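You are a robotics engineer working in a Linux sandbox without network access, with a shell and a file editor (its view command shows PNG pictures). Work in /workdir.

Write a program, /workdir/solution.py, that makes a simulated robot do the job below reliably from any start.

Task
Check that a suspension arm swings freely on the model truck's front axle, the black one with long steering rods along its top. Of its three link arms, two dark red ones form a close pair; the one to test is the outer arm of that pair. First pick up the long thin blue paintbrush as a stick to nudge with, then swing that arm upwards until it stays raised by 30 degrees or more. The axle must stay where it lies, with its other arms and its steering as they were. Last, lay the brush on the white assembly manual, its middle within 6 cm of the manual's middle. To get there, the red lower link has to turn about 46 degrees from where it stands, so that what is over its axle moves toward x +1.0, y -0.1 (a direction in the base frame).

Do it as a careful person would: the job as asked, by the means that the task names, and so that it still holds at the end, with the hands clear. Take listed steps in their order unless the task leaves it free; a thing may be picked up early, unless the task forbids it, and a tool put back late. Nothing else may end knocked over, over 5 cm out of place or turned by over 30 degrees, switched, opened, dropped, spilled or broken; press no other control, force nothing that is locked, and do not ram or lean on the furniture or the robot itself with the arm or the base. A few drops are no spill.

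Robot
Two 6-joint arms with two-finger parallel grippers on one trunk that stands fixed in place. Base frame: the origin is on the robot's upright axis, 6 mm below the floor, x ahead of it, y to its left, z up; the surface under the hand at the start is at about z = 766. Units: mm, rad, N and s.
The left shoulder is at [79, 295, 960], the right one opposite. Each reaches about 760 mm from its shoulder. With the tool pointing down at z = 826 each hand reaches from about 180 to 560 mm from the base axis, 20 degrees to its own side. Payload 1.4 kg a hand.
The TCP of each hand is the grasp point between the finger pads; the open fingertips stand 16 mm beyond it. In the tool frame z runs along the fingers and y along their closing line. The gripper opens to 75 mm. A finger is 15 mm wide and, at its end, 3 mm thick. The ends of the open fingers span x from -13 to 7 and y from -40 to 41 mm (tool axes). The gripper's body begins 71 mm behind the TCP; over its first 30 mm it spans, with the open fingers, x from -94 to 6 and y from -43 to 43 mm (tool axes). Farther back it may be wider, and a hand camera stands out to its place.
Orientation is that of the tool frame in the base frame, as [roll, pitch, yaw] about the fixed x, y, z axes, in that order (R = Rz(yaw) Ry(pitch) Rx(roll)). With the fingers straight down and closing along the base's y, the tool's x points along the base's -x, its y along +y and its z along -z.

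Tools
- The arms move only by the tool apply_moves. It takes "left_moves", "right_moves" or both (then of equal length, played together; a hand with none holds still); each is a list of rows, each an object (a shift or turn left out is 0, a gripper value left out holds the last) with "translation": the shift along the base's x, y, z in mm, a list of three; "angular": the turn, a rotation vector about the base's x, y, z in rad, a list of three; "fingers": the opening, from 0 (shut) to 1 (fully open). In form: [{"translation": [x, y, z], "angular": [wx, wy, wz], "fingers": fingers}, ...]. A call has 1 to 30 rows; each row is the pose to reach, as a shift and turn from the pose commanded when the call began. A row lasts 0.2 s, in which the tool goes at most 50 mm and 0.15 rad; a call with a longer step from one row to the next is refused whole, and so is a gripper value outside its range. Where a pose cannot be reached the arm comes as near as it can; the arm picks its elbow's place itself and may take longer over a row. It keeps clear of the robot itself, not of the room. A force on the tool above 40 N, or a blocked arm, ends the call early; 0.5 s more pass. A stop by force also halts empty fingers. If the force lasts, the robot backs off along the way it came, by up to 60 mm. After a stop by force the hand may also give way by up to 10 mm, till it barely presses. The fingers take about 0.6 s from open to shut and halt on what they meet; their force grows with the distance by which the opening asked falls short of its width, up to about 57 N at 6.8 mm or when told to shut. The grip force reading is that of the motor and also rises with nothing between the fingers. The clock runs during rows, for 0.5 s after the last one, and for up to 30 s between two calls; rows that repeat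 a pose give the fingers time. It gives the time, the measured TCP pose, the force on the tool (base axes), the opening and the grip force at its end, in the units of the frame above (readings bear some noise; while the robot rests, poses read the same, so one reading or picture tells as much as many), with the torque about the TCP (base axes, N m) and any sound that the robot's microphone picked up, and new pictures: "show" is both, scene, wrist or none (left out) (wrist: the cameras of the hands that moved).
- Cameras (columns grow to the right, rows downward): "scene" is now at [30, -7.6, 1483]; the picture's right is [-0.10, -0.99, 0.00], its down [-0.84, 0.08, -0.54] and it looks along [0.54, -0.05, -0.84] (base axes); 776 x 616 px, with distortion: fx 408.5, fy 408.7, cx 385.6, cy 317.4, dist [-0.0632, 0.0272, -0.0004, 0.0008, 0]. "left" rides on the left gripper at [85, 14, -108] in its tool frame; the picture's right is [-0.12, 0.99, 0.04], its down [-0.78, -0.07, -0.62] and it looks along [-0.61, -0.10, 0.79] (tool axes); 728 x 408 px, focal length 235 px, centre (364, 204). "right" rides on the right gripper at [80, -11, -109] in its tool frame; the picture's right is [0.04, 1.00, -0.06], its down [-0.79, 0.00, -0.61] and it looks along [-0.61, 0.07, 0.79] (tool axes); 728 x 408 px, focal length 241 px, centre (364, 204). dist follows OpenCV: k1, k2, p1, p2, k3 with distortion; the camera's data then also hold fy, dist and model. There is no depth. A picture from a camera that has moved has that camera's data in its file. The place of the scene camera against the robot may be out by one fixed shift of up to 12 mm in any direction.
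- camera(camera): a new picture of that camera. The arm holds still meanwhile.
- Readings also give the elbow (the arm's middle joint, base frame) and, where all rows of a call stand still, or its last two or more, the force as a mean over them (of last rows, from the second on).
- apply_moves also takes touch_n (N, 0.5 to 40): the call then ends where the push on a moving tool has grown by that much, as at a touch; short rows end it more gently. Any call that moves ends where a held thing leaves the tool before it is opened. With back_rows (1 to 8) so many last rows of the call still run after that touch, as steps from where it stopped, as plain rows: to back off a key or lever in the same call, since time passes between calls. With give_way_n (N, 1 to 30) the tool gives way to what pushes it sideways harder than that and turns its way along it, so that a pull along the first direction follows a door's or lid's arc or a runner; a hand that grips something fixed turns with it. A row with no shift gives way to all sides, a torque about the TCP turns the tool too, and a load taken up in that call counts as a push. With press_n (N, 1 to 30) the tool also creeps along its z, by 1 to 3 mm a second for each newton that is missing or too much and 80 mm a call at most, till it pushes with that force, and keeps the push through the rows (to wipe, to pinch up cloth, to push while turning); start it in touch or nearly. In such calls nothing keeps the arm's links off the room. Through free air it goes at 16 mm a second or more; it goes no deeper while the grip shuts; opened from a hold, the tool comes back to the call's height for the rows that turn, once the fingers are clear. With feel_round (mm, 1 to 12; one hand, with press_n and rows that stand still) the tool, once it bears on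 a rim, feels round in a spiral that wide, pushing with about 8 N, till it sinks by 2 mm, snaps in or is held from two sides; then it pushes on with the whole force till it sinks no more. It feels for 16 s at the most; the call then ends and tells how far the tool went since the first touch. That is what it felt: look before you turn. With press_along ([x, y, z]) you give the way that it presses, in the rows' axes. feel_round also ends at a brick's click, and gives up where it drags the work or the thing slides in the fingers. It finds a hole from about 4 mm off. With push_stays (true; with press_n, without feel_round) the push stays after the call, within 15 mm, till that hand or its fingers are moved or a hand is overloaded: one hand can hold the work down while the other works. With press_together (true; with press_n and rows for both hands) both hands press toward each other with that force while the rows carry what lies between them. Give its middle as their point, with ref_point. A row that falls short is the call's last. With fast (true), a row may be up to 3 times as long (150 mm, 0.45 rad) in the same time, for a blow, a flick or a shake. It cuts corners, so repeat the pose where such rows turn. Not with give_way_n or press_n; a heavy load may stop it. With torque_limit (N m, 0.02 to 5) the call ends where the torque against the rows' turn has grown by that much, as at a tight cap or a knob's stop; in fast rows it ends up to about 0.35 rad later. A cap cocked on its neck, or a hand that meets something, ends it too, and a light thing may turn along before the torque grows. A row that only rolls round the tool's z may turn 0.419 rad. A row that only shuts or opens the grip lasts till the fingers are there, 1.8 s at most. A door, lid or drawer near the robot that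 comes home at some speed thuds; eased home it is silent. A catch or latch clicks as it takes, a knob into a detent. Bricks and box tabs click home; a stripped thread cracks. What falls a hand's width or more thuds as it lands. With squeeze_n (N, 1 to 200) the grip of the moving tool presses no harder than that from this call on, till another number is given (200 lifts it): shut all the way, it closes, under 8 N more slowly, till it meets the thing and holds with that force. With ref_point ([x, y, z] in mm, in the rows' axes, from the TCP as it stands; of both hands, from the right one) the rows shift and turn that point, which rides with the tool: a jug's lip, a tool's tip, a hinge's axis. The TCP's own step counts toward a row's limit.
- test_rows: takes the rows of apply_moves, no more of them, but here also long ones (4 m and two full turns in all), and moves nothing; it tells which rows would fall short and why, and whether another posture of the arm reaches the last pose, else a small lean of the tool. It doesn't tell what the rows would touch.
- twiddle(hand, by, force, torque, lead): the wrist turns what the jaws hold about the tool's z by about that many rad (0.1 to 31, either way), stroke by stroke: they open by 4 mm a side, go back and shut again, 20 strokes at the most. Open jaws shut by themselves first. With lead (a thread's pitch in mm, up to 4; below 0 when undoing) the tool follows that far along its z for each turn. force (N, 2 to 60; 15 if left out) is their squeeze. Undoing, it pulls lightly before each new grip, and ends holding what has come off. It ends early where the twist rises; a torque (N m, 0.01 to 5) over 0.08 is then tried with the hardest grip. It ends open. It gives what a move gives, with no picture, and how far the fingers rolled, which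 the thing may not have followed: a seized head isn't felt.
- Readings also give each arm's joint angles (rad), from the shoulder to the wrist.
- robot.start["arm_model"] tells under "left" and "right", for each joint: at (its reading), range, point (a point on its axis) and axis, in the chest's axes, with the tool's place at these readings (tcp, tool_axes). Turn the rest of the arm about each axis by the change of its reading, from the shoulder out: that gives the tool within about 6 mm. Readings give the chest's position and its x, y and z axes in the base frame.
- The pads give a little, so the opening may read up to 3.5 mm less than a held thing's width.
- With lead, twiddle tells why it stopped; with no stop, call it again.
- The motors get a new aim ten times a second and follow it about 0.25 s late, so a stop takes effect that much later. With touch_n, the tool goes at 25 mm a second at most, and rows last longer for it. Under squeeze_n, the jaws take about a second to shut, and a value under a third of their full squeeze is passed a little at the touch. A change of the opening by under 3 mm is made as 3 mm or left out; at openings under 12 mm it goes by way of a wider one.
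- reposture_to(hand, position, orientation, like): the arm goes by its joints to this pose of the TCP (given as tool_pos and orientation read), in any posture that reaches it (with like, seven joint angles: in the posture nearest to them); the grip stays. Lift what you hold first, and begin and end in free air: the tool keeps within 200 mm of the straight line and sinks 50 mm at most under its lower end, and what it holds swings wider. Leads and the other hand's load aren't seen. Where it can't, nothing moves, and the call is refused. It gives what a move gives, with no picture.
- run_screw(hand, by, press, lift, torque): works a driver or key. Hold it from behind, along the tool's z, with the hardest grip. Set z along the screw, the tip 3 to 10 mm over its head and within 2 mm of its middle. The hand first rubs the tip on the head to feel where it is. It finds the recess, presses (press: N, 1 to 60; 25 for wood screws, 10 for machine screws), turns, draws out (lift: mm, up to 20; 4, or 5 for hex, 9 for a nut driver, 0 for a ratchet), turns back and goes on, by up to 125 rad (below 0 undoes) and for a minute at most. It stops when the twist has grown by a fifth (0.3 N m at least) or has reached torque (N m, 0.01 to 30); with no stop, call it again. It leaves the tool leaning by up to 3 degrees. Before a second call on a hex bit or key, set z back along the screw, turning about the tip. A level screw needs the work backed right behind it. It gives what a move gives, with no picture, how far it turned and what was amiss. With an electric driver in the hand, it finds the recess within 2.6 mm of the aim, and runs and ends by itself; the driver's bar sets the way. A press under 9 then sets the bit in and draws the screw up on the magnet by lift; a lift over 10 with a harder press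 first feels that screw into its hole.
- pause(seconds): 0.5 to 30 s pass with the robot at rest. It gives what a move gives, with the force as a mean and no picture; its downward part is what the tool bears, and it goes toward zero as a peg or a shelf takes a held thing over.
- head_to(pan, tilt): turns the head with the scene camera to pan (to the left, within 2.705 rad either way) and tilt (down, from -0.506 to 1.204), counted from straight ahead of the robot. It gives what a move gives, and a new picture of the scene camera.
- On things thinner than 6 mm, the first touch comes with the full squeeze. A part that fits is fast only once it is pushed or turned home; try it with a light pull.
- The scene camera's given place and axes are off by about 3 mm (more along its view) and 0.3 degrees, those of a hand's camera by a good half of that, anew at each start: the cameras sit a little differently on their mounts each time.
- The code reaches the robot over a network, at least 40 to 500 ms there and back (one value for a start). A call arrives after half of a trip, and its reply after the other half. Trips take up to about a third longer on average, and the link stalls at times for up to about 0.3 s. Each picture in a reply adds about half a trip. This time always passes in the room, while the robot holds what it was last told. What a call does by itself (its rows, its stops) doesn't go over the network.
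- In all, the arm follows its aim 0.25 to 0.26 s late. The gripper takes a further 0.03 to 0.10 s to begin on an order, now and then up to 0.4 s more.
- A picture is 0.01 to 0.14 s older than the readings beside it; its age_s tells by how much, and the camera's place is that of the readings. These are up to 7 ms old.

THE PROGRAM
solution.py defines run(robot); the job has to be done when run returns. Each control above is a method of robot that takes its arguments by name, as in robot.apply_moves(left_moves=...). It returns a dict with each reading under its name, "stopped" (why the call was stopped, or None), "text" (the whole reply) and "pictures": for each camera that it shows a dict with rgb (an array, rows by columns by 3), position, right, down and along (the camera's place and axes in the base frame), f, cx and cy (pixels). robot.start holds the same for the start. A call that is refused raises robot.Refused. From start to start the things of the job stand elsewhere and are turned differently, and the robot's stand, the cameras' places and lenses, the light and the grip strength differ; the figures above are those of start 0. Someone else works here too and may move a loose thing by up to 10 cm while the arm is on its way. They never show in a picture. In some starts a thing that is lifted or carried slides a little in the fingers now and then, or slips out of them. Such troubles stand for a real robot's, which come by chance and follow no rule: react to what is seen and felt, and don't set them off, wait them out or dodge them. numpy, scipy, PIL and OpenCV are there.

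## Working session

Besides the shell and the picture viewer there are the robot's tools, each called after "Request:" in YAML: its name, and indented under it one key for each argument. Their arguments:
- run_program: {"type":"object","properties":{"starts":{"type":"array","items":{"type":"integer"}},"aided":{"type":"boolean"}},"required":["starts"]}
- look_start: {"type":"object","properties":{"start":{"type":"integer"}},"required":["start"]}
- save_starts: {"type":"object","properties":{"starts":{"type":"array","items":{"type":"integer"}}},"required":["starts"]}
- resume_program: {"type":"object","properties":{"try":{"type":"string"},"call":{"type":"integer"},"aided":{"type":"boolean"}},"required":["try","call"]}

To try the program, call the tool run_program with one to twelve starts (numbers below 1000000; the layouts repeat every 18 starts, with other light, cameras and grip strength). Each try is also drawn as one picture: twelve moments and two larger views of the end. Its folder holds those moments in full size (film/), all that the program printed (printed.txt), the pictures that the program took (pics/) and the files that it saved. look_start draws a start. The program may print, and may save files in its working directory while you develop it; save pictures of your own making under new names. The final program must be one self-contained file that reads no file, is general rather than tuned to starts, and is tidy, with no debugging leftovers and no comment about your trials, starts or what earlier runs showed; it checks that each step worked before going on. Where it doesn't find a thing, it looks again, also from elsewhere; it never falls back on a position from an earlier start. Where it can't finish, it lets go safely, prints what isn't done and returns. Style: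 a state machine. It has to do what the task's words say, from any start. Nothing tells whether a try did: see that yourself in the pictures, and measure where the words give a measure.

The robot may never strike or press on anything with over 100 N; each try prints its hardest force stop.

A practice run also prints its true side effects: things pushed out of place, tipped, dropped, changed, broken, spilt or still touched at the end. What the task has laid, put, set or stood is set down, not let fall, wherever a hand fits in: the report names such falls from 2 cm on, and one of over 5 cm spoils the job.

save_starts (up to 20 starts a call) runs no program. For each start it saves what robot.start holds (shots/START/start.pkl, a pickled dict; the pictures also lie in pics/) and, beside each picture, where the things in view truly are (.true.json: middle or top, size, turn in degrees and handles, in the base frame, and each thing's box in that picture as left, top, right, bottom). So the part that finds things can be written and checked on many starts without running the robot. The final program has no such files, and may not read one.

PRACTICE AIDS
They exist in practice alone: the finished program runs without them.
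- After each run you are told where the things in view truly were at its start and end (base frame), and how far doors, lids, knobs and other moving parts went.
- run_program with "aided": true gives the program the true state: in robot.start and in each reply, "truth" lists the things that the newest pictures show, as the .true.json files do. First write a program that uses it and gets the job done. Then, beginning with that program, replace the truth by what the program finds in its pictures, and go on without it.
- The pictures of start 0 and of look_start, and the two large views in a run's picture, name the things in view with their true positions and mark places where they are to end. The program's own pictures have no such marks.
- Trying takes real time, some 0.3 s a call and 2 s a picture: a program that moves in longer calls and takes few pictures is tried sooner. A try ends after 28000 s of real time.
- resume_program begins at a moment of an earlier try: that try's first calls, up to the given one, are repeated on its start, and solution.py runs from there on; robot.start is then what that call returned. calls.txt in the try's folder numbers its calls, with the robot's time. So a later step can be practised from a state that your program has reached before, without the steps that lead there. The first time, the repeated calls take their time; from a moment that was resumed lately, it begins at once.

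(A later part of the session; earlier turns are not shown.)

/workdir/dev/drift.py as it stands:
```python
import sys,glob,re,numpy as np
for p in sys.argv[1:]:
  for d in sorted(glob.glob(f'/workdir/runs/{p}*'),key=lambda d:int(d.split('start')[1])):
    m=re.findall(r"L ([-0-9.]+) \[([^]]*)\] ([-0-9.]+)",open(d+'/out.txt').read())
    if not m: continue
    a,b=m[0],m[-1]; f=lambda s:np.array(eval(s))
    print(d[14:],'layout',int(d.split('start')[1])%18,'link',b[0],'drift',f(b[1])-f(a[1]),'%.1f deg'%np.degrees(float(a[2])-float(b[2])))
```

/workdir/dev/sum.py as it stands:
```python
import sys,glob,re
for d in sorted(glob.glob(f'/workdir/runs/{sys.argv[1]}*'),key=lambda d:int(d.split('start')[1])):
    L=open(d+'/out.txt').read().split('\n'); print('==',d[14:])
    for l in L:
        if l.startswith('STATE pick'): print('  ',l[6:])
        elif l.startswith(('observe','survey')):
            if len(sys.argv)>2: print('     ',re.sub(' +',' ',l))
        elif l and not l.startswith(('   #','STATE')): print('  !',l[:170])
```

```bash
cd /workdir && python dev/drift.py 019; python dev/sum.py 019 v | cut -c1-120 | sed 's/observe tip//; s/raised/r/g; s/slope/s/g' | grep -v "survey"
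```

```text
019_start74 layout 2 link 44.1 drift [0. 0. 0.] 0.0 deg
019_start76 layout 4 link 46.6 drift [-1.  0.  0.] 0.6 deg
019_start77 layout 5 link 44.3 drift [0. 0. 0.] 0.0 deg
019_start80 layout 8 link 45.6 drift [0. 0. 0.] 0.6 deg
019_start81 layout 9 link 44.8 drift [0. 0. 0.] 0.0 deg
019_start82 layout 10 link 43.0 drift [0. 0. 0.] 0.0 deg
== 019_start74
   pick_up left d78 True lean 20 0.0 op36 stick brush [256.9 110.5 768.7] -110
       [-56.3 -20. 52.6] s 45 r -0.1 out 78.2 TRUE tip [-54.4 -18.9 51.5] s 46 r 0.0
       [-53.9 -2.6 24. ] s 45 r -0.1 out 78.0 TRUE tip [-53.1 -2.1 22.5] s 46 r 0.0
       [-53.1 13.6 1.6] s 25 r -0.1 out 78.0 TRUE tip [-51.2 13.1 1. ] s 24 r 0.0
       [-52.9 3.4 1.7] s 22 r -0.1 out 78.0 TRUE tip [-52.8 2.7 1.5] s 21 r 0.0
       [-51.3 -3.1 2.1] s 22 r -0.1 out 78.0 TRUE tip [-49.6 -3.2 1. ] s 21 r 0.2
       [-49.6 -2.5 15.6] s 22 r 15.2 out 77.7 TRUE tip [-47.7 -3. 15. ] s 21 r 15.6
       [-44.8 -1.8 28.2] s 22 r 30.8 out 78.0 TRUE tip [-41.6 -3. 27. ] s 21 r 31.4
       [-37.2 -1.6 38. ] s 22 r 44.7 out 78.0 TRUE tip [-34.5 -2.8 35. ] s 21 r 44.9
   pick_up right d118 False lean 0 0 op36  brush [293.9  10.3 762.5] -81
  ! Done: the arm stays r by 44 degrees, and the brush lies 7 mm from the manual's middle.
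== 019_start76
   pick_up left d118 False lean 0 0 op36  brush [364.2  37.1 768.7] 115
   pick_up left d62 True lean 20 0.0 op36 stick brush [278.4 151.3 765.6] -99
       [-51.3 -25.7 46.4] s 53 r 0.1 out 60.0 TRUE tip [-48.4 -24.2 45.5] s 51 r 0.0
       [-56. -2.1 18.6] s 53 r 0.1 out 60.0 TRUE tip [-53.3 -2.2 19. ] s 51 r 0.0
       [-51.8 22.4 2.6] s 40 r 0.1 out 60.0 TRUE tip [-50.2 26.2 -0.5] s 42 r 0.0
       [-51.1 16.5 1.6] s 31 r 0.1 out 60.0 TRUE tip [-48.4 19. -1. ] s 32 r 0.0
       [-52. 5. 1.5] s 29 r 0.1 out 60.0 TRUE tip [-49.1 7.5 -1. ] s 29 r 0.0
       [-53.9 -0.1 1.9] s 28 r 0.0 out 59.3 TRUE tip [-50.4 1. -0.5] s 29 r 0.0
       [-53.8 -1.1 1.9] s 28 r 0.0 out 59.5 TRUE tip [-50.4 1.5 -0.5] s 29 r 0.1
       [-53.5 -0.8 11.2] s 29 r 8.6 out 58.8 TRUE tip [-49.4 1.2 7.5] s 30 r 9.2
       [-53.5 -5.1 21.8] s 29 r 20.5 out 58.8 TRUE tip [-48. -2.2 18.5] s 29 r 21.9
       [-42.4 -5.1 36.2] s 28 r 39.6 out 58.8 TRUE tip [-38.6 -2.8 31.5] s 28 r 40.5
       [-38. -5.8 40. ] s 28 r 46.6 out 59.0 TRUE tip [-33.5 -4.3 35.5] s 28 r 47.2
   pick_up right d118 False lean 0 0 op36  brush [282.8  20.  765.1] -79
  ! Done: the arm stays r by 48 degrees, and the brush lies 3 mm from the manual's middle.
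== 019_start77
   pick_up left d55 True lean 20 0.0 op36 stick brush [266.  -85.3 768.7] -127
   pick_up left d100 False lean 15 0 op36  brush [ 206.  -113.   768.7] -131
   pick_up left d55 True lean 20 0.0 op36 stick brush [301.8 104.9 761.2] -87
       [-53.6 -25.1 38.9] s 43 r 0.1 out 52.7 TRUE tip [-52.9 -25.5 41. ] s 39 r 0.0
       [-57.4 0.4 21.1] s 43 r 0.2 out 52.0 TRUE tip [-55.4 -0.7 22.5] s 39 r 0.0
       [-50.7 20.6 3.1] s 32 r 0.1 out 52.0 TRUE tip [-49.7 22.7 2. ] s 32 r 0.0
       [-47.2 17.3 1.7] s 23 r 0.1 out 51.8 TRUE tip [-47.3 17.9 1.5] s 21 r 0.0
       [-54.1 4. 1.6] s 22 r 0.1 out 51.8 TRUE tip [-52. 5.4 2. ] s 19 r 0.0
       [-51.5 -1. 2.7] s 22 r 0.1 out 51.5 TRUE tip [-50.3 -0.7 2.5] s 19 r 0.0
       [-50.3 -2.1 12.7] s 22 r 10.7 out 51.8 TRUE tip [-49.3 -0.5 11.5] s 19 r 11.1
       [-43.9 -1.7 29.7] s 21 r 31.6 out 51.0 TRUE tip [-42.9 -1.7 28. ] s 19 r 32.0
       [-36.5 -2.2 38.4] s 21 r 44.4 out 51.0 TRUE tip [-34.1 -1.1 34.5] s 18 r 44.8
   pick_up right d118 False lean 0 0 op36  brush [289.6  -6.7 767.5] -77
  ! Done: the arm stays r by 46 degrees, and the brush lies 19 mm from the manual's middle.
== 019_start80
   pick_up left d75 True lean 20 0.0 op36 stick brush [285.8 132.2 768.7] -90
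       [-60.9 -13.4 53.5] s 43 r 0.0 out 76.8 TRUE tip [-55.1 -9.5 44.5] s 49 r 0.0
       [-57.8 0.7 24.5] s 43 r 0.0 out 76.5 TRUE tip [-53. 5.1 15. ] s 48 r 0.0
       [-52. 10.4 1.6] s 21 r 0.0 out 76.5 TRUE tip [-50.5 9.2 1. ] s 20 r 0.0
       [-54.6 4.8 1.5] s 19 r -0.0 out 76.5 TRUE tip [-52.3 3.6 1.5] s 17 r 0.0
       [-54.9 -2. 1.6] s 18 r -0.0 out 77.5 TRUE tip [-54. -2.1 3. ] s 15 r 0.8
       [-56.5 -2.1 11.9] s 17 r 10.5 out 77.3 TRUE tip [-55. -1.6 12. ] s 15 r 11.3
       [-51.6 -1.8 24.3] s 17 r 25.4 out 77.0 TRUE tip [-50. -1.4 24. ] s 15 r 26.3
       [-41.4 -0.2 38.5] s 18 r 44.7 out 77.5 TRUE tip [-39.3 -0.9 39. ] s 16 r 46.4
   pick_up right d118 False lean 0 0 op36  brush [294.4  10.9 760.5] -79
  ! Done: the arm stays r by 47 degrees, and the brush lies 17 mm from the manual's middle.
== 019_start81
   pick_up left d74 True lean 14 0.0 op36 stick brush [341.8 -43.4 768.7] -98
       [-54.1 -17.7 55.2] s 43 r -0.2 out 75.2 TRUE tip [-50.9 -14.1 51.5] s 46 r 0.0
       [-55.6 -1.6 21.8] s 43 r -0.2 out 76.0 TRUE tip [-53.7 2. 17.5] s 46 r 0.0
       [-49.5 16. 2.3] s 27 r -0.2 out 76.3 TRUE tip [-49.2 17. 1.5] s 26 r 0.0
       [-49.5 12. 1.7] s 21 r -0.2 out 76.3 TRUE tip [-48.1 13. 1. ] s 20 r 0.0
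       [-52. 8.7 1.9] s 21 r -0.2 out 76.3 TRUE tip [-50.2 8.8 1.5] s 20 r 0.0
       [-52.6 4.4 1.5] s 21 r -0.2 out 76.3 TRUE tip [-52. 4.6 2. ] s 20 r 0.0
       [-53.4 -2.5 2.5] s 20 r -0.3 out 76.2 TRUE tip [-53. -1.6 1.5] s 19 r 0.0
       [-55.6 -1.3 13. ] s 21 r 9.5 out 76.0 TRUE tip [-54.8 -1.2 11.5] s 20 r 10.4
       [-49.3 -1.2 25.9] s 21 r 25.1 out 76.0 TRUE tip [-46. -1.2 25.5] s 20 r 26.4
       [-39.9 -1.5 39.6] s 20 r 44.4 out 75.8 TRUE tip [-37. -2.1 38.5] s 20 r 45.6
   pick_up right d118 False lean 0 0 op36  brush [282.   14.1 770.5] -83
  ! Done: the arm stays r by 46 degrees, and the brush lies 15 mm from the manual's middle.
== 019_start82
   pick_up left d118 False lean 0 0 op36  brush [347.   71.2 768.7] 139
   pick_up left d83 True lean 20 0.0 op36 stick brush [282.1 141.  772.3] -97
       [-48.2 -15.9 51.2] s 45 r 0.2 out 80.3 TRUE tip [-49.5 -17. 52.5] s 41 r 0.0
       [-52.8 -0.3 23.5] s 45 r 0.2 out 80.5 TRUE tip [-54.6 -1.3 26. ] s 40 r 0.0
       [-52.6 13.6 2.7] s 26 r 0.2 out 79.2 TRUE tip [-53.1 15.2 0. ] s 26 r 0.0
       [-53.6 7.6 1.7] s 25 r 0.2 out 79.2 TRUE tip [-54.5 9.2 -0.5] s 24 r 0.0
       [-52. 2.1 1.7] s 24 r 0.2 out 79.2 TRUE tip [-53.1 3.5 -0.5] s 24 r 0.0
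       [-52.4 -1.4 2.4] s 24 r 0.2 out 78.7 TRUE tip [-52.5 -0.8 0. ] s 24 r 0.2
       [-51.1 -2.4 15.6] s 24 r 14.6 out 78.3 TRUE tip [-52.4 -2.1 13. ] s 24 r 15.4
       [-45.8 -2.5 29.3] s 24 r 30.8 out 78.3 TRUE tip [-45.6 -2.8 26.5] s 23 r 31.6
       [-39.4 -2.9 38. ] s 24 r 43.2 out 78.5 TRUE tip [-39.7 -3.4 34.5] s 23 r 43.7
   pick_up right d118 False lean 0 0 op36  brush [278.9  16.6 772.4] -76
  ! Done: the arm stays r by 44 degrees, and the brush lies 12 mm from the manual's middle.
```

Request:
run_program:
  starts: [84,87,88,89,79,85,86]
  aided: true

```text
start 84: the program ran to its end; ended at 176 s after 112 calls; force stops 0; side effects: none; picture: runs/020_start84/film.png
truly, at the start (base frame, mm): grease brush middle [305.0, 2.0, 765.0], turned 176.0 degrees; red lower link middle [436.0, 312.0, 768.0], turned to -0.8 degrees (shut 0.0, open 53.0); assembly manual middle [460.0, -185.0, 763.0], turned -81.0 degrees; red upper link middle [441.0, 286.0, 778.0], turned to -0.6 degrees (shut 0.0, open 55.0); front lower link middle [443.0, 250.0, 775.0], turned to -0.6 degrees (shut 0.0, open 45.0); link bracket middle [433.0, 35.0, 765.0], turned -33.0 degrees; drag link middle [510.0, 251.0, 810.0], turned to 0.4 degrees (shut 0.0, open -70.0); loop strap length middle [503.0, 47.0, 817.0], turned to -0.0 degrees (shut 0.0, open 75.0); loop strap length middle [499.0, 51.0, 812.0], turned to -0.1 degrees (shut 0.0, open 75.0); tie rod middle [513.0, 270.0, 804.0], turned to -0.0 degrees (shut 0.0, open 33.0); loop strap length middle [496.0, 53.0, 803.0], turned to -0.1 degrees (shut 0.0, open 75.0); loop strap length middle [495.0, 53.0, 793.0], turned to -0.1 degrees (shut 0.0, open 75.0); front axle middle [501.0,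 271.0, 778.0], turned 91.0 degrees; loop strap length middle [494.0, 53.0, 780.0], turned to -0.2 degrees (shut 0.0, open 75.0); left steering knuckle middle [508.0, 185.0, 781.0], turned to 0.0 degrees (shut 0.0, open 32.0); left front stub shaft middle [507.0, 169.0, 777.0], turned to 0.0 degrees (shut 0.0, open 360.0)
truly, at the end (base frame, mm): grease brush middle [478.0, -187.0, 771.0], turned -174.0 degrees; red lower link middle [452.0, 312.0, 805.0], turned to 44.8 degrees (shut 0.0, open 53.0); assembly manual middle [460.0, -185.0, 763.0], turned -81.0 degrees; steering wheel middle [436.0, -694.0, 907.0], turned to -0.0 degrees (shut 0.0, open 35.0); hex bit middle [487.0, 476.0, 773.0], turned 38.0 degrees; hex bit middle [496.0, 484.0, 773.0], turned 38.0 degrees; radio transmitter middle [476.0, -663.0, 868.0], turned -84.0 degrees; hex bit middle [504.0, 492.0, 773.0], turned 38.0 degrees; red upper link middle [441.0, 286.0, 778.0], turned to -0.8 degrees (shut 0.0, open 55.0); right front stub shaft middle [502.0, 374.0, 777.0], turned to 0.0 degrees (shut 0.0, open 360.0); hex bit middle [514.0, 497.0, 773.0], turned 38.0 degrees; tool case middle [511.0, 528.0, 770.0], turned -142.0 degrees; right steering knuckle middle [504.0, 357.0, 781.0], turned to 0.0 degrees (shut 0.0, open 32.0); tool case lid middle [508.0, 527.0, 765.0], turned to 0.2 degrees (shut 0.0, open 100.0); hex bit middle [523.0, 505.0, 773.0], turned 38.0 degrees; hex bit middle [532.0, 511.0, 773.0], turned 38.0 degrees
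truly, parts that move: red lower link turns from 0 (shut) to 53 (open) degrees: -0.8 at the start, -0.8 to 44.8 on the way, 44.8 at the end; red upper link turns from 0 (shut) to 55 (open) degrees: -0.6 at the start, -0.8 to -0.6 on the way, -0.8 at the end; front lower link turns from 0 (shut) to 45 (open) degrees: -0.6 at the start, -0.8 to -0.6 on the way, -0.8 at the end; drag link turns from 0 (shut) to -70 (open) degrees: 0.4 at the start, 0.4 to 0.5 on the way, 0.5 at the end; loop strap length turns from 0 (shut) to 75 (open) degrees: -0 at the start, -0 to -0 on the way, -0 at the end; loop strap length turns from 0 (shut) to 75 (open) degrees: -0.1 at the start, -0.1 to -0.1 on the way, -0.1 at the end; tie rod turns from 0 (shut) to 33 (open) degrees: -0 at the start, -0 to -0 on the way, -0 at the end; loop strap length turns from 0 (shut) to 75 (open) degrees: -0.1 at the start, -0.1 to -0.1 on the way, -0.1 at the end

start 87: the program ran to its end; ended at 174 s after 102 calls; force stops 0; side effects: none; picture: runs/020_start87/film.png
truly, at the start (base frame, mm): grease brush middle [276.0, 24.0, 758.0], turned 82.0 degrees; red lower link middle [446.0, 295.0, 761.0], turned to -0.8 degrees (shut 0.0, open 53.0); assembly manual middle [481.0, -218.0, 756.0], turned -82.0 degrees; link bracket middle [438.0, -1.0, 758.0], turned -91.0 degrees; red upper link middle [451.0, 270.0, 771.0], turned to -0.6 degrees (shut 0.0, open 55.0); front lower link middle [454.0, 234.0, 768.0], turned to -0.6 degrees (shut 0.0, open 45.0); drag link middle [521.0, 236.0, 802.0], turned to 0.4 degrees (shut 0.0, open -70.0); tie rod middle [523.0, 255.0, 797.0], turned to -0.0 degrees (shut 0.0, open 33.0); loop strap length middle [534.0, 47.0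, 805.0], turned to -0.0 degrees (shut 0.0, open 75.0); front axle middle [511.0, 256.0, 771.0], turned 92.0 degrees; loop strap length middle [532.0, 49.0, 796.0], turned to -0.1 degrees (shut 0.0, open 75.0); right steering knuckle middle [513.0, 342.0, 774.0], turned to 0.0 degrees (shut 0.0, open 32.0); left steering knuckle middle [520.0, 170.0, 774.0], turned to 0.0 degrees (shut 0.0, open 32.0); loop strap length middle [530.0, 49.0, 773.0], turned to -0.0 degrees (shut 0.0, open 75.0); servo lead middle [492.0, 103.0, 758.0]; servo plug middle [511.0, 157.0, 757.0], turned 114.0 degrees
truly, at the end (base frame, mm): grease brush middle [493.0, -204.0, 764.0], turned -174.0 degrees; red lower link middle [462.0, 296.0, 797.0], turned to 44.6 degrees (shut 0.0, open 53.0); assembly manual middle [481.0, -218.0, 756.0], turned -82.0 degrees; steering wheel middle [492.0, -711.0, 900.0], turned to -0.0 degrees (shut 0.0, open 35.0); hex bit middle [518.0, 453.0, 766.0], turned 48.0 degrees; receiver box middle [522.0, -480.0, 779.0], turned -62.0 degrees; hex bit middle [525.0, 462.0, 766.0], turned 48.0 degrees; hex bit middle [532.0, 471.0, 766.0], turned 48.0 degrees; tool case middle [532.0, 510.0, 763.0], turned -132.0 degrees; right front stub shaft middle [511.0, 358.0, 770.0], turned to 0.0 degrees (shut 0.0, open 360.0); tool case lid middle [529.0, 508.0, 758.0], turned to 0.2 degrees (shut 0.0, open 100.0); red upper link middle [451.0, 270.0, 771.0], turned to -0.8 degrees (shut 0.0, open 55.0); right steering knuckle middle [513.0, 342.0, 774.0], turned to 0.1 degrees (shut 0.0, open 32.0); hex bit middle [541.0, 479.0, 766.0], turned 48.0 degrees; hex bit middle [548.0, 488.0, 766.0], turned 48.0 degrees; radio transmitter middle [533.0, -681.0, 861.0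], turned -86.0 degrees
truly, parts that move: red lower link turns from 0 (shut) to 53 (open) degrees: -0.8 at the start, -0.8 to 44.6 on the way, 44.6 at the end; red upper link turns from 0 (shut) to 55 (open) degrees: -0.6 at the start, -0.8 to -0.6 on the way, -0.8 at the end; front lower link turns from 0 (shut) to 45 (open) degrees: -0.6 at the start, -0.8 to -0.6 on the way, -0.8 at the end; drag link turns from 0 (shut) to -70 (open) degrees: 0.4 at the start, 0.4 to 0.6 on the way, 0.6 at the end; tie rod turns from 0 (shut) to 33 (open) degrees: -0 at the start, -0.1 to -0 on the way, -0.1 at the end; loop strap length turns from 0 (shut) to 75 (open) degrees: -0 at the start, -0 to -0 on the way, -0 at the end; loop strap length turns from 0 (shut) to 75 (open) degrees: -0.1 at the start, -0.1 to -0.1 on the way, -0.1 at the end; right steering knuckle turns from 0 (shut) to 32 (open) degrees: 0 at the start, 0 to 0.1 on the way, 0.1 at the end

start 88: the program ran to its end; ended at 777 s after 412 calls; force stops 1, the hardest at 43 N; side effects: grease brush is still touched; picture: runs/020_start88/film.png
truly, at the start (base frame, mm): grease brush middle [243.0, 57.0, 771.0], turned -49.0 degrees; red lower link middle [463.0, 239.0, 775.0], turned to -0.8 degrees (shut 0.0, open 53.0); assembly manual middle [467.0, -267.0, 769.0], turned 88.0 degrees; red upper link middle [466.0, 214.0, 784.0], turned to -0.6 degrees (shut 0.0, open 55.0); front lower link middle [466.0, 178.0, 781.0], turned to -0.6 degrees (shut 0.0, open 45.0); loop strap middle [463.0, 4.0, 813.0], turned to -0.0 degrees (shut 0.0, open 75.0); loop strap length middle [472.0, 11.0, 820.0], turned to -0.0 degrees (shut 0.0, open 75.0); hook strap middle [490.0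, -31.0, 845.0], turned to -0.0 degrees (shut 0.0, open 75.0); loop strap length middle [480.0, 17.0, 824.0], turned to -0.0 degrees (shut 0.0, open 75.0); drag link middle [532.0, 174.0, 816.0], turned to 0.4 degrees (shut 0.0, open -70.0); hook strap length middle [489.0, -24.0, 830.0], turned to -0.0 degrees (shut 0.0, open 75.0); tie rod middle [537.0, 193.0, 811.0], turned to -0.0 degrees (shut 0.0, open 33.0); hook strap length middle [488.0, -17.0, 813.0], turned to -0.0 degrees (shut 0.0, open 75.0); front axle middle [525.0, 195.0, 784.0], turned 88.0 degrees; hook strap length middle [487.0, -12.0, 799.0], turned to -0.0 degrees (shut 0.0, open 75.0); servo lead middle [483.0, 94.0, 775.0]
truly, at the end (base frame, mm): grease brush middle [293.0, 267.0, 772.0], turned 87.0 degrees; red lower link middle [481.0, 239.0, 812.0], turned to 46.9 degrees (shut 0.0, open 53.0); assembly manual middle [467.0, -267.0, 769.0], turned 88.0 degrees; red upper link middle [466.0, 214.0, 784.0], turned to -0.8 degrees (shut 0.0, open 55.0); front lower link middle [466.0, 178.0, 781.0], turned to -0.8 degrees (shut 0.0, open 45.0); servo lead middle [483.0, 94.0, 775.0]; front axle middle [525.0, 195.0, 784.0], turned 88.0 degrees; drag link middle [532.0, 174.0, 816.0], turned to 0.6 degrees (shut 0.0, open -70.0); tie rod middle [537.0, 193.0, 811.0], turned to -0.1 degrees (shut 0.0, open 33.0); left steering knuckle middle [526.0, 108.0, 787.0], turned to 0.1 degrees (shut 0.0, open 32.0); right steering knuckle middle [533.0, 280.0, 787.0], turned to 0.1 degrees (shut 0.0, open 32.0); right front stub shaft middle [533.0, 297.0, 784.0], turned to 0.0 degrees (shut 0.0, open 360.0); loop strap middle [463.0, 4.0, 813.0], turned to -0.0 degrees (shut 0.0, open 75.0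); battery tray middle [505.0, 27.0, 790.0], turned 179.0 degrees; receiver box middle [453.0, -572.0, 793.0], turned -107.0 degrees; hook strap length middle [488.0, -17.0, 813.0], turned to -0.0 degrees (shut 0.0, open 75.0)
truly, parts that move: red lower link turns from 0 (shut) to 53 (open) degrees: -0.8 at the start, -0.8 to 46.9 on the way, 46.9 at the end; red upper link turns from 0 (shut) to 55 (open) degrees: -0.6 at the start, -0.8 to -0.6 on the way, -0.8 at the end; front lower link turns from 0 (shut) to 45 (open) degrees: -0.6 at the start, -0.8 to -0.6 on the way, -0.8 at the end; loop strap turns from 0 (shut) to 75 (open) degrees: -0 at the start, -0 to -0 on the way, -0 at the end; loop strap length turns from 0 (shut) to 75 (open) degrees: -0 at the start, -0 to -0 on the way, -0 at the end; hook strap turns from 0 (shut) to 75 (open) degrees: -0 at the start, -0 to -0 on the way, -0 at the end; loop strap length turns from 0 (shut) to 75 (open) degrees: -0 at the start, -0 to -0 on the way, -0 at the end; drag link turns from 0 (shut) to -70 (open) degrees: 0.4 at the start, 0.4 to 0.6 on the way, 0.6 at the end

start 89: the program ran to its end; ended at 136 s after 73 calls; force stops 0; side effects: none; picture: runs/020_start89/film.png
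truly, at the start (base frame, mm): grease brush middle [329.0, -52.0, 766.0], turned -103.0 degrees; red lower link middle [489.0, 257.0, 770.0], turned to -0.8 degrees (shut 0.0, open 53.0); assembly manual middle [519.0, -239.0, 764.0], turned 2.0 degrees; red upper link middle [493.0, 231.0, 779.0], turned to -0.6 degrees (shut 0.0, open 55.0); front lower link middle [493.0, 195.0, 776.0], turned to -0.6 degrees (shut 0.0, open 45.0); link bracket middle [528.0, -62.0, 767.0], turned -51.0 degrees; loop strap length middle [565.0, -10.0, 819.0], turned to -0.0 degrees (shut 0.0, open 75.0); loop strap length middle [563.0, -2.0, 818.0], turned to -0.0 degrees (shut 0.0, open 75.0); drag link middle [560.0, 193.0, 811.0], turned to 0.4 degrees (shut 0.0, open -70.0); loop strap length middle [561.0, 3.0, 813.0], turned to -0.0 degrees (shut 0.0, open 75.0); loop strap length middle [558.0, 6.0, 804.0], turned to -0.1 degrees (shut 0.0, open 75.0); tie rod middle [564.0, 211.0, 806.0], turned to -0.0 degrees (shut 0.0, open 33.0); loop strap length middle [557.0, 6.0, 794.0], turned to -0.1 degrees (shut 0.0, open 75.0); manual page middle [519.0, -239.0, 767.0], its own corners [[417.0, -382.0, 768.0], [632.0, -374.0, 767.0], [621.0, -96.0, 767.0], [407.0, -104.0, 768.0]], 100% lying open; loop strap length middle [557.0, 6.0, 781.0], turned to -0.0 degrees (shut 0.0, open 75.0); front axle middle [552.0, 213.0, 779.0], turned 89.0 degrees
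truly, at the end (base frame, mm): grease brush middle [532.0, -239.0, 772.0], turned -87.0 degrees; red lower link middle [505.0, 256.0, 806.0], turned to 44.7 degrees (shut 0.0, open 53.0); assembly manual middle [530.0, -240.0, 764.0], turned 0.0 degrees; hex bit middle [469.0, 432.0, 774.0], turned 31.0 degrees; steering wheel middle [419.0, -713.0, 908.0], turned to -0.0 degrees (shut 0.0, open 35.0); hex bit middle [478.0, 438.0, 774.0], turned 31.0 degrees; hex bit middle [486.0, 445.0, 774.0], turned 31.0 degrees; tool case middle [497.0, 479.0, 770.0], turned -149.0 degrees; hex bit middle [497.0, 449.0, 774.0], turned 31.0 degrees; tool case lid middle [494.0, 478.0, 766.0], turned to 0.2 degrees (shut 0.0, open 100.0); hex bit middle [506.0, 455.0, 774.0], turned 31.0 degrees; receiver switch middle [495.0, -586.0, 787.0], turned to -24.0 degrees (shut -24.0, open 24.0); receiver box middle [491.0, -557.0, 787.0], turned -37.0 degrees; hex bit middle [515.0, 460.0, 774.0], turned 31.0 degrees; bit handle middle [527.0, 491.0, 777.0], turned 31.0 degrees; radio transmitter middle [470.0, -716.0, 869.0], turned -126.0 degrees
truly, parts that move: red lower link turns from 0 (shut) to 53 (open) degrees: -0.8 at the start, -0.8 to 44.7 on the way, 44.7 at the end; red upper link turns from 0 (shut) to 55 (open) degrees: -0.6 at the start, -0.8 to -0.6 on the way, -0.8 at the end; front lower link turns from 0 (shut) to 45 (open) degrees: -0.6 at the start, -0.8 to -0.6 on the way, -0.8 at the end; loop strap length turns from 0 (shut) to 75 (open) degrees: -0 at the start, -0 to -0 on the way, -0 at the end; loop strap length turns from 0 (shut) to 75 (open) degrees: -0 at the start, -0 to -0 on the way, -0 at the end; drag link turns from 0 (shut) to -70 (open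) degrees: 0.4 at the start, 0.4 to 0.6 on the way, 0.6 at the end; loop strap length turns from 0 (shut) to 75 (open) degrees: -0 at the start, -0 to -0 on the way, -0 at the end; loop strap length turns from 0 (shut) to 75 (open) degrees: -0.1 at the start, -0.1 to -0.1 on the way, -0.1 at the end

start 79: the program ran to its end; ended at 209 s after 107 calls; force stops 0; side effects: none; picture: runs/020_start79/film.png
truly, at the start (base frame, mm): grease brush middle [183.0, 44.0, 757.0], turned 113.0 degrees; red lower link middle [493.0, 282.0, 760.0], turned to -0.8 degrees (shut 0.0, open 53.0); assembly manual middle [537.0, -230.0, 755.0], turned 86.0 degrees; red upper link middle [495.0, 257.0, 769.0], turned to -0.6 degrees (shut 0.0, open 55.0); hex bit middle [472.0, 383.0, 765.0], turned 23.0 degrees; front lower link middle [493.0, 220.0, 767.0], turned to -0.7 degrees (shut 0.0, open 45.0); hex bit middle [483.0, 388.0, 765.0], turned 23.0 degrees; hex bit middle [493.0, 394.0, 765.0], turned 23.0 degrees; hex bit middle [505.0, 397.0, 765.0], turned 23.0 degrees; drag link middle [559.0, 214.0, 801.0], turned to 0.4 degrees (shut 0.0, open -70.0); tie rod middle [564.0, 232.0, 796.0], turned to -0.0 degrees (shut 0.0, open 33.0); hex bit middle [515.0, 402.0, 765.0], turned 23.0 degrees; hex bit middle [526.0, 406.0, 765.0], turned 23.0 degrees; right steering knuckle middle [565.0, 320.0, 773.0], turned to 0.0 degrees (shut 0.0, open 32.0); tool case middle [509.0, 429.0, 762.0], turned -157.0 degrees; front axle middle [553.0, 235.0, 770.0], turned 85.0 degrees
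truly, at the end (base frame, mm): grease brush middle [548.0, -234.0, 761.0], turned 174.0 degrees; red lower link middle [512.0, 279.0, 800.0], turned to 51.5 degrees (shut 0.0, open 53.0); assembly manual middle [537.0, -230.0, 755.0], turned 86.0 degrees; steering wheel middle [402.0, -675.0, 899.0], turned to -0.0 degrees (shut 0.0, open 35.0); bind button middle [462.0, -556.0, 770.0], slid to -0.0 (shut 0.0, open 2.0); receiver box middle [473.0, -529.0, 778.0], turned -134.0 degrees; hex bit middle [472.0, 383.0, 765.0], turned 23.0 degrees; hex bit middle [483.0, 388.0, 765.0], turned 23.0 degrees; hex bit middle [493.0, 394.0, 765.0], turned 23.0 degrees; radio transmitter middle [444.0, -703.0, 859.0], turned -156.0 degrees; servo horn middle [520.0, -411.0, 795.0], turned to 25.0 degrees (shut 0.0, open 90.0); tool case middle [509.0, 429.0, 762.0], turned -157.0 degrees; tool case lid middle [506.0, 428.0, 757.0], turned to 0.2 degrees (shut 0.0, open 100.0); hex bit middle [505.0, 397.0, 765.0], turned 23.0 degrees; spare servo middle [511.0, -410.0, 771.0], turned -47.0 degrees; hex bit middle [515.0, 402.0, 765.0], turned 23.0 degrees
truly, parts that move: red lower link turns from 0 (shut) to 53 (open) degrees: -0.8 at the start, -0.8 to 51.5 on the way, 51.5 at the end; red upper link turns from 0 (shut) to 55 (open) degrees: -0.6 at the start, -0.9 to -0.6 on the way, -0.9 at the end; front lower link turns from 0 (shut) to 45 (open) degrees: -0.7 at the start, -0.9 to -0.7 on the way, -0.9 at the end; drag link turns from 0 (shut) to -70 (open) degrees: 0.4 at the start, 0.4 to 0.6 on the way, 0.6 at the end; tie rod turns from 0 (shut) to 33 (open) degrees: -0 at the start, -0.1 to -0 on the way, -0.1 at the end; right steering knuckle turns from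 0 (shut) to 32 (open) degrees: 0 at the start, 0 to 0.1 on the way, 0.1 at the end; loop strap turns from 0 (shut) to 75 (open) degrees: -0 at the start, -0 to -0 on the way, -0 at the end; loop strap length turns from 0 (shut) to 75 (open) degrees: -0 at the start, -0 to -0 on the way, -0 at the end

start 85: the program ran to its end; ended at 163 s after 91 calls; force stops 0; side effects: none; picture: runs/020_start85/film.png
truly, at the start (base frame, mm): grease brush middle [238.0, -38.0, 770.0], turned -163.0 degrees; red lower link middle [467.0, 249.0, 774.0], turned to -0.8 degrees (shut 0.0, open 53.0); assembly manual middle [456.0, -276.0, 768.0], turned 77.0 degrees; red upper link middle [470.0, 223.0, 783.0], turned to -0.6 degrees (shut 0.0, open 55.0); front lower link middle [470.0, 187.0, 780.0], turned to -0.6 degrees (shut 0.0, open 45.0); link bracket middle [423.0, -47.0, 770.0], turned -107.0 degrees; drag link middle [536.0, 183.0, 815.0], turned to 0.4 degrees (shut 0.0, open -70.0); tie rod middle [541.0, 202.0, 810.0], turned to -0.0 degrees (shut 0.0, open 33.0); right steering knuckle middle [538.0, 289.0, 786.0], turned to 0.0 degrees (shut 0.0, open 32.0); front axle middle [529.0, 204.0, 783.0], turned 87.0 degrees; loop strap length middle [523.0, -41.0, 822.0], turned to -0.0 degrees (shut 0.0, open 75.0); loop strap length middle [522.0, -36.0, 817.0], turned to -0.0 degrees (shut 0.0, open 75.0); right front stub shaft middle [538.0, 306.0, 782.0], turned to 0.0 degrees (shut 0.0, open 360.0); loop strap length middle [520.0, -33.0, 808.0], turned to -0.1 degrees (shut 0.0, open 75.0); loop strap length middle [519.0, -32.0, 798.0], turned to -0.1 degrees (shut 0.0, open 75.0); loop strap length middle [518.0, -32.0,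 785.0], turned to -0.0 degrees (shut 0.0, open 75.0)
truly, at the end (base frame, mm): grease brush middle [454.0, -274.0, 776.0], turned 161.0 degrees; red lower link middle [484.0, 248.0, 810.0], turned to 45.5 degrees (shut 0.0, open 53.0); assembly manual middle [456.0, -276.0, 768.0], turned 77.0 degrees; receiver box middle [462.0, -573.0, 791.0], turned -33.0 degrees; upper case spine middle [513.0, 479.0, 772.0], turned to 0.2 degrees (shut 0.0, open 100.0); bit handle middle [534.0, 456.0, 781.0], turned 124.0 degrees; radio transmitter middle [477.0, -722.0, 873.0], turned -64.0 degrees; manual page middle [456.0, -276.0, 771.0], its own corners [[566.0, -413.0, 772.0], [616.0, -204.0, 771.0], [345.0, -140.0, 771.0], [296.0, -349.0, 772.0]], 100% lying open; steering wheel middle [450.0, -765.0, 912.0], turned to -0.0 degrees (shut 0.0, open 35.0); tool case middle [548.0, 427.0, 774.0], turned -56.0 degrees; tool case lid middle [549.0, 424.0, 770.0], turned to 0.2 degrees (shut 0.0, open 100.0); hex bit middle [566.0, 446.0, 778.0], turned 124.0 degrees; hex bit middle [571.0, 436.0, 778.0], turned 124.0 degrees; right front stub shaft middle [538.0, 306.0, 782.0], turned to 0.0 degrees (shut 0.0, open 360.0); red upper link middle [470.0, 223.0, 783.0], turned to -0.8 degrees (shut 0.0, open 55.0); hex bit middle [578.0, 428.0, 778.0], turned 124.0 degrees
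truly, parts that move: red lower link turns from 0 (shut) to 53 (open) degrees: -0.8 at the start, -0.8 to 45.5 on the way, 45.5 at the end; red upper link turns from 0 (shut) to 55 (open) degrees: -0.6 at the start, -0.8 to -0.6 on the way, -0.8 at the end; front lower link turns from 0 (shut) to 45 (open) degrees: -0.6 at the start, -0.8 to -0.6 on the way, -0.8 at the end; drag link turns from 0 (shut) to -70 (open) degrees: 0.4 at the start, 0.4 to 0.5 on the way, 0.5 at the end; tie rod turns from 0 (shut) to 33 (open) degrees: -0 at the start, -0.1 to -0 on the way, -0.1 at the end; right steering knuckle turns from 0 (shut) to 32 (open) degrees: 0 at the start, 0 to 0.1 on the way, 0.1 at the end; loop strap length turns from 0 (shut) to 75 (open) degrees: -0 at the start, -0 to -0 on the way, -0 at the end; loop strap length turns from 0 (shut) to 75 (open) degrees: -0 at the start, -0 to -0 on the way, -0 at the end

start 86: the program ran to its end; ended at 135 s after 76 calls; force stops 0; side effects: none; picture: runs/020_start86/film.png
truly, at the start (base frame, mm): grease brush middle [238.0, -77.0, 762.0], turned -99.0 degrees; red lower link middle [498.0, 266.0, 765.0], turned to -0.8 degrees (shut 0.0, open 53.0); assembly manual middle [473.0, -259.0, 760.0], turned -89.0 degrees; red upper link middle [500.0, 240.0, 775.0], turned to -0.6 degrees (shut 0.0, open 55.0); front lower link middle [499.0, 204.0, 772.0], turned to -0.6 degrees (shut 0.0, open 45.0); drag link middle [565.0, 197.0, 807.0], turned to 0.4 degrees (shut 0.0, open -70.0); tie rod middle [570.0, 216.0, 801.0], turned to -0.0 degrees (shut 0.0, open 33.0); tool case middle [510.0, 397.0, 767.0], turned -50.0 degrees; tool case lid middle [511.0, 394.0, 762.0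], turned to 0.2 degrees (shut 0.0, open 100.0); front axle middle [558.0, 218.0, 775.0], turned 85.0 degrees; upper case spine middle [467.0, 447.0, 765.0], turned to 0.2 degrees (shut 0.0, open 100.0); bit handle middle [492.0, 426.0, 774.0], turned 130.0 degrees; right steering knuckle middle [571.0, 303.0, 778.0], turned to 0.0 degrees (shut 0.0, open 32.0); right front stub shaft middle [571.0, 320.0, 774.0], turned to 0.0 degrees (shut 0.0, open 360.0); left steering knuckle middle [556.0, 132.0, 778.0], turned to 0.0 degrees (shut 0.0, open 32.0); hex bit middle [526.0, 419.0, 770.0], turned 130.0 degrees
truly, at the end (base frame, mm): grease brush middle [471.0, -262.0, 768.0], turned -176.0 degrees; red lower link middle [515.0, 261.0, 804.0], turned to 49.2 degrees (shut 0.0, open 53.0); assembly manual middle [473.0, -259.0, 760.0], turned -89.0 degrees; steering wheel middle [410.0, -690.0, 904.0], turned to -0.0 degrees (shut 0.0, open 35.0); receiver box middle [410.0, -582.0, 783.0], turned -83.0 degrees; upper case spine middle [467.0, 447.0, 765.0], turned to 0.2 degrees (shut 0.0, open 100.0); bit handle middle [492.0, 426.0, 774.0], turned 130.0 degrees; tool case middle [510.0, 397.0, 767.0], turned -50.0 degrees; throttle trigger middle [422.0, -732.0, 860.0], turned to -0.0 degrees (shut 0.0, open 22.0); tool case lid middle [511.0, 394.0, 762.0], turned to 0.2 degrees (shut 0.0, open 100.0); hex bit middle [526.0, 419.0, 770.0], turned 130.0 degrees; radio transmitter middle [446.0, -726.0, 865.0], turned -166.0 degrees; hex bit middle [533.0, 410.0, 770.0], turned 130.0 degrees; servo horn middle [560.0, -475.0, 800.0], turned to 25.0 degrees (shut 0.0, open 90.0); hex bit middle [541.0, 402.0, 770.0], turned 130.0 degrees; spare servo middle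 [551.0, -473.0, 777.0], turned -47.0 degrees
truly, parts that move: red lower link turns from 0 (shut) to 53 (open) degrees: -0.8 at the start, -0.8 to 49.2 on the way, 49.2 at the end; red upper link turns from 0 (shut) to 55 (open) degrees: -0.6 at the start, -0.9 to -0.6 on the way, -0.9 at the end; front lower link turns from 0 (shut) to 45 (open) degrees: -0.6 at the start, -0.9 to -0.6 on the way, -0.9 at the end; drag link turns from 0 (shut) to -70 (open) degrees: 0.4 at the start, 0.4 to 0.6 on the way, 0.6 at the end; tie rod turns from 0 (shut) to 33 (open) degrees: -0 at the start, -0.1 to -0 on the way, -0.1 at the end; tool case lid turns from 0 (shut) to 100 (open) degrees: 0.2 at the start, 0.2 to 0.2 on the way, 0.2 at the end; upper case spine turns from 0 (shut) to 100 (open) degrees: 0.2 at the start, 0.2 to 0.2 on the way, 0.2 at the end; right steering knuckle turns from 0 (shut) to 32 (open) degrees: 0 at the start, 0 to 0.1 on the way, 0.1 at the end
```

```bash
cd /workdir && python dev/drift.py 020; python dev/sum.py 020 | cut -c1-150
```

```text
020_start79 layout 7 link 51.5 drift [-2.  0.  0.] 1.7 deg
020_start84 layout 12 link 44.8 drift [0. 0. 0.] 0.0 deg
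020_start85 layout 13 link 45.5 drift [0. 0. 0.] 0.0 deg
020_start86 layout 14 link 49.2 drift [-2. -2.  0.] 2.9 deg
020_start87 layout 15 link 44.6 drift [-1.  0.  0.] 0.0 deg
020_start88 layout 16 link 46.9 drift [0. 0. 0.] 0.0 deg
020_start89 layout 17 link 44.7 drift [0. 0. 0.] 0.0 deg
== 020_start79
   pick_up left d20 False lean 0 -10 op36  brush [175.8  45.7 768.7] 112
  ! pick_up: the fingers have not caught the brush
   pick_up left d80 False lean 0 -10 op36  brush [195.2  53.2 766.3] 104
   pick_up left d74 True lean 20 0.0 op36 stick brush [281.9 145.2 765.2] -87
   pick_up right d118 False lean 0 0 op36  brush [292.3  20.4 759.7] -77
  ! Done: the arm stays raised by 52 degrees, and the brush lies 16 mm from the manual's middle.
== 020_start84
   pick_up left d118 False lean 0 0 op36  brush [314.4   3.5 768.7] 176
   pick_up left d57 True lean 20 0.0 op36 stick brush [291.1 127.1 769. ] -103
   pick_up right d118 False lean 0 0 op36  brush [303.5   9.8 763.5] -83
  ! Done: the arm stays raised by 45 degrees, and the brush lies 20 mm from the manual's middle.
== 020_start85
   pick_up left d118 False lean 15 0 op36  brush [238.5 -31.1 768.7] -163
   pick_up left d72 True lean 20 0.0 op36 stick brush [285.9 144.5 770.5] -91
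   pick_up right d118 False lean 0 0 op36  brush [291.1  15.3 766.8] -82
  ! Done: the arm stays raised by 45 degrees, and the brush lies 3 mm from the manual's middle.
== 020_start86
   pick_up left d57 True lean 20 0.0 op36 stick brush [229.7 -86.  768.7] -99
   pick_up right d118 False lean 0 0 op36  brush [288.1  17.2 763.4] -79
  ! Done: the arm stays raised by 49 degrees, and the brush lies 10 mm from the manual's middle.
== 020_start87
   pick_up left d118 False lean 0 0 op36  brush [280.6  35.8 768.7] 81
   pick_up left d58 True lean 20 0.0 op36 stick brush [290.4 149.1 762.2] -100
   pick_up right d118 False lean 0 0 op36  brush [290.8   3.  762.7] -79
  ! Done: the arm stays raised by 46 degrees, and the brush lies 17 mm from the manual's middle.
== 020_start88
   pick_up left d60 True lean 20 0.0 op36 stick brush [242.2  50.2 768.7] -49
  ! pick_up: the hand's camera does not find the brush
   pick_up left d60 True lean 20 0.0 op36 stick brush [299.4  50.7 768.7] -43
  ! raise_link: the hand's camera does not find the red links
   pick_up left d60 True lean 20 0.0 op36 stick brush [283.    9.7 768.7] -79
  ! raise_link: the hand's camera does not find the red links
   pick_up left d60 True lean 20 0.0 op36 stick brush [285.1  11.2 770. ] -77
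  ! raise_link: the hand's camera does not find the red links
   pick_up left d60 True lean 20 0.0 op36 stick brush [283.2   9.6 770.1] -78
  ! raise_link: the hand's camera does not find the red links
   pick_up left d60 True lean 20 0.0 op36 stick brush [285.4  10.5 770.1] -77
  ! raise_link: the hand's camera does not find the red links
   pick_up left d60 True lean 20 0.0 op36 stick brush [283.1  10.2 769.9] -78
  ! raise_link: the hand's camera does not find the red links
   pick_up left d60 True lean 20 0.0 op36 stick brush [285.4   8.4 770. ] -78
  ! raise_link: the hand's camera does not find the red links
   pick_up left d60 True lean 20 0.0 op36 stick brush [281.9  10.8 770.1] -78
  ! raise_link: the hand's camera does not find the red links
   pick_up left d60 True lean 20 0.0 op36 stick brush [283.8  11.3 770.1] -78
  ! raise_link: the hand's camera does not find the red links
   pick_up left d60 True lean 20 0.0 op36 stick brush [282.8   8.9 769.9] -78
  ! raise_link: the hand's camera does not find the red links
   pick_up left d60 True lean 20 0.0 op36 stick brush [283.9   9.9 770.1] -78
  ! raise_link: the hand's camera does not find the red links
   pick_up left d60 True lean 20 0.0 op36 stick brush [282.7   8.3 770.1] -79
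  ! raise_link: the hand's camera does not find the red links
   pick_up left d60 True lean 20 0.0 op36 stick brush [283.5   9.1 770. ] -78
  ! raise_link: the hand's camera does not find the red links
  ! give_up: the left arm was stopped: stopped in row 4 (left hand): the force on the tool passed its limit at 43 N (the readings are from after the s
  ! Not done: the outer red arm is not raised by 30 degrees.
  ! Not done: the brush does not lie on the manual.
== 020_start89
   pick_up left d78 True lean 14 0.0 op36 stick brush [340.3 -58.4 768.7] -102
   pick_up right d118 False lean 0 0 op36  brush [302.8  12.9 766.3] -77
  ! Done: the arm stays raised by 45 degrees, and the brush lies 14 mm from the manual's middle.
```

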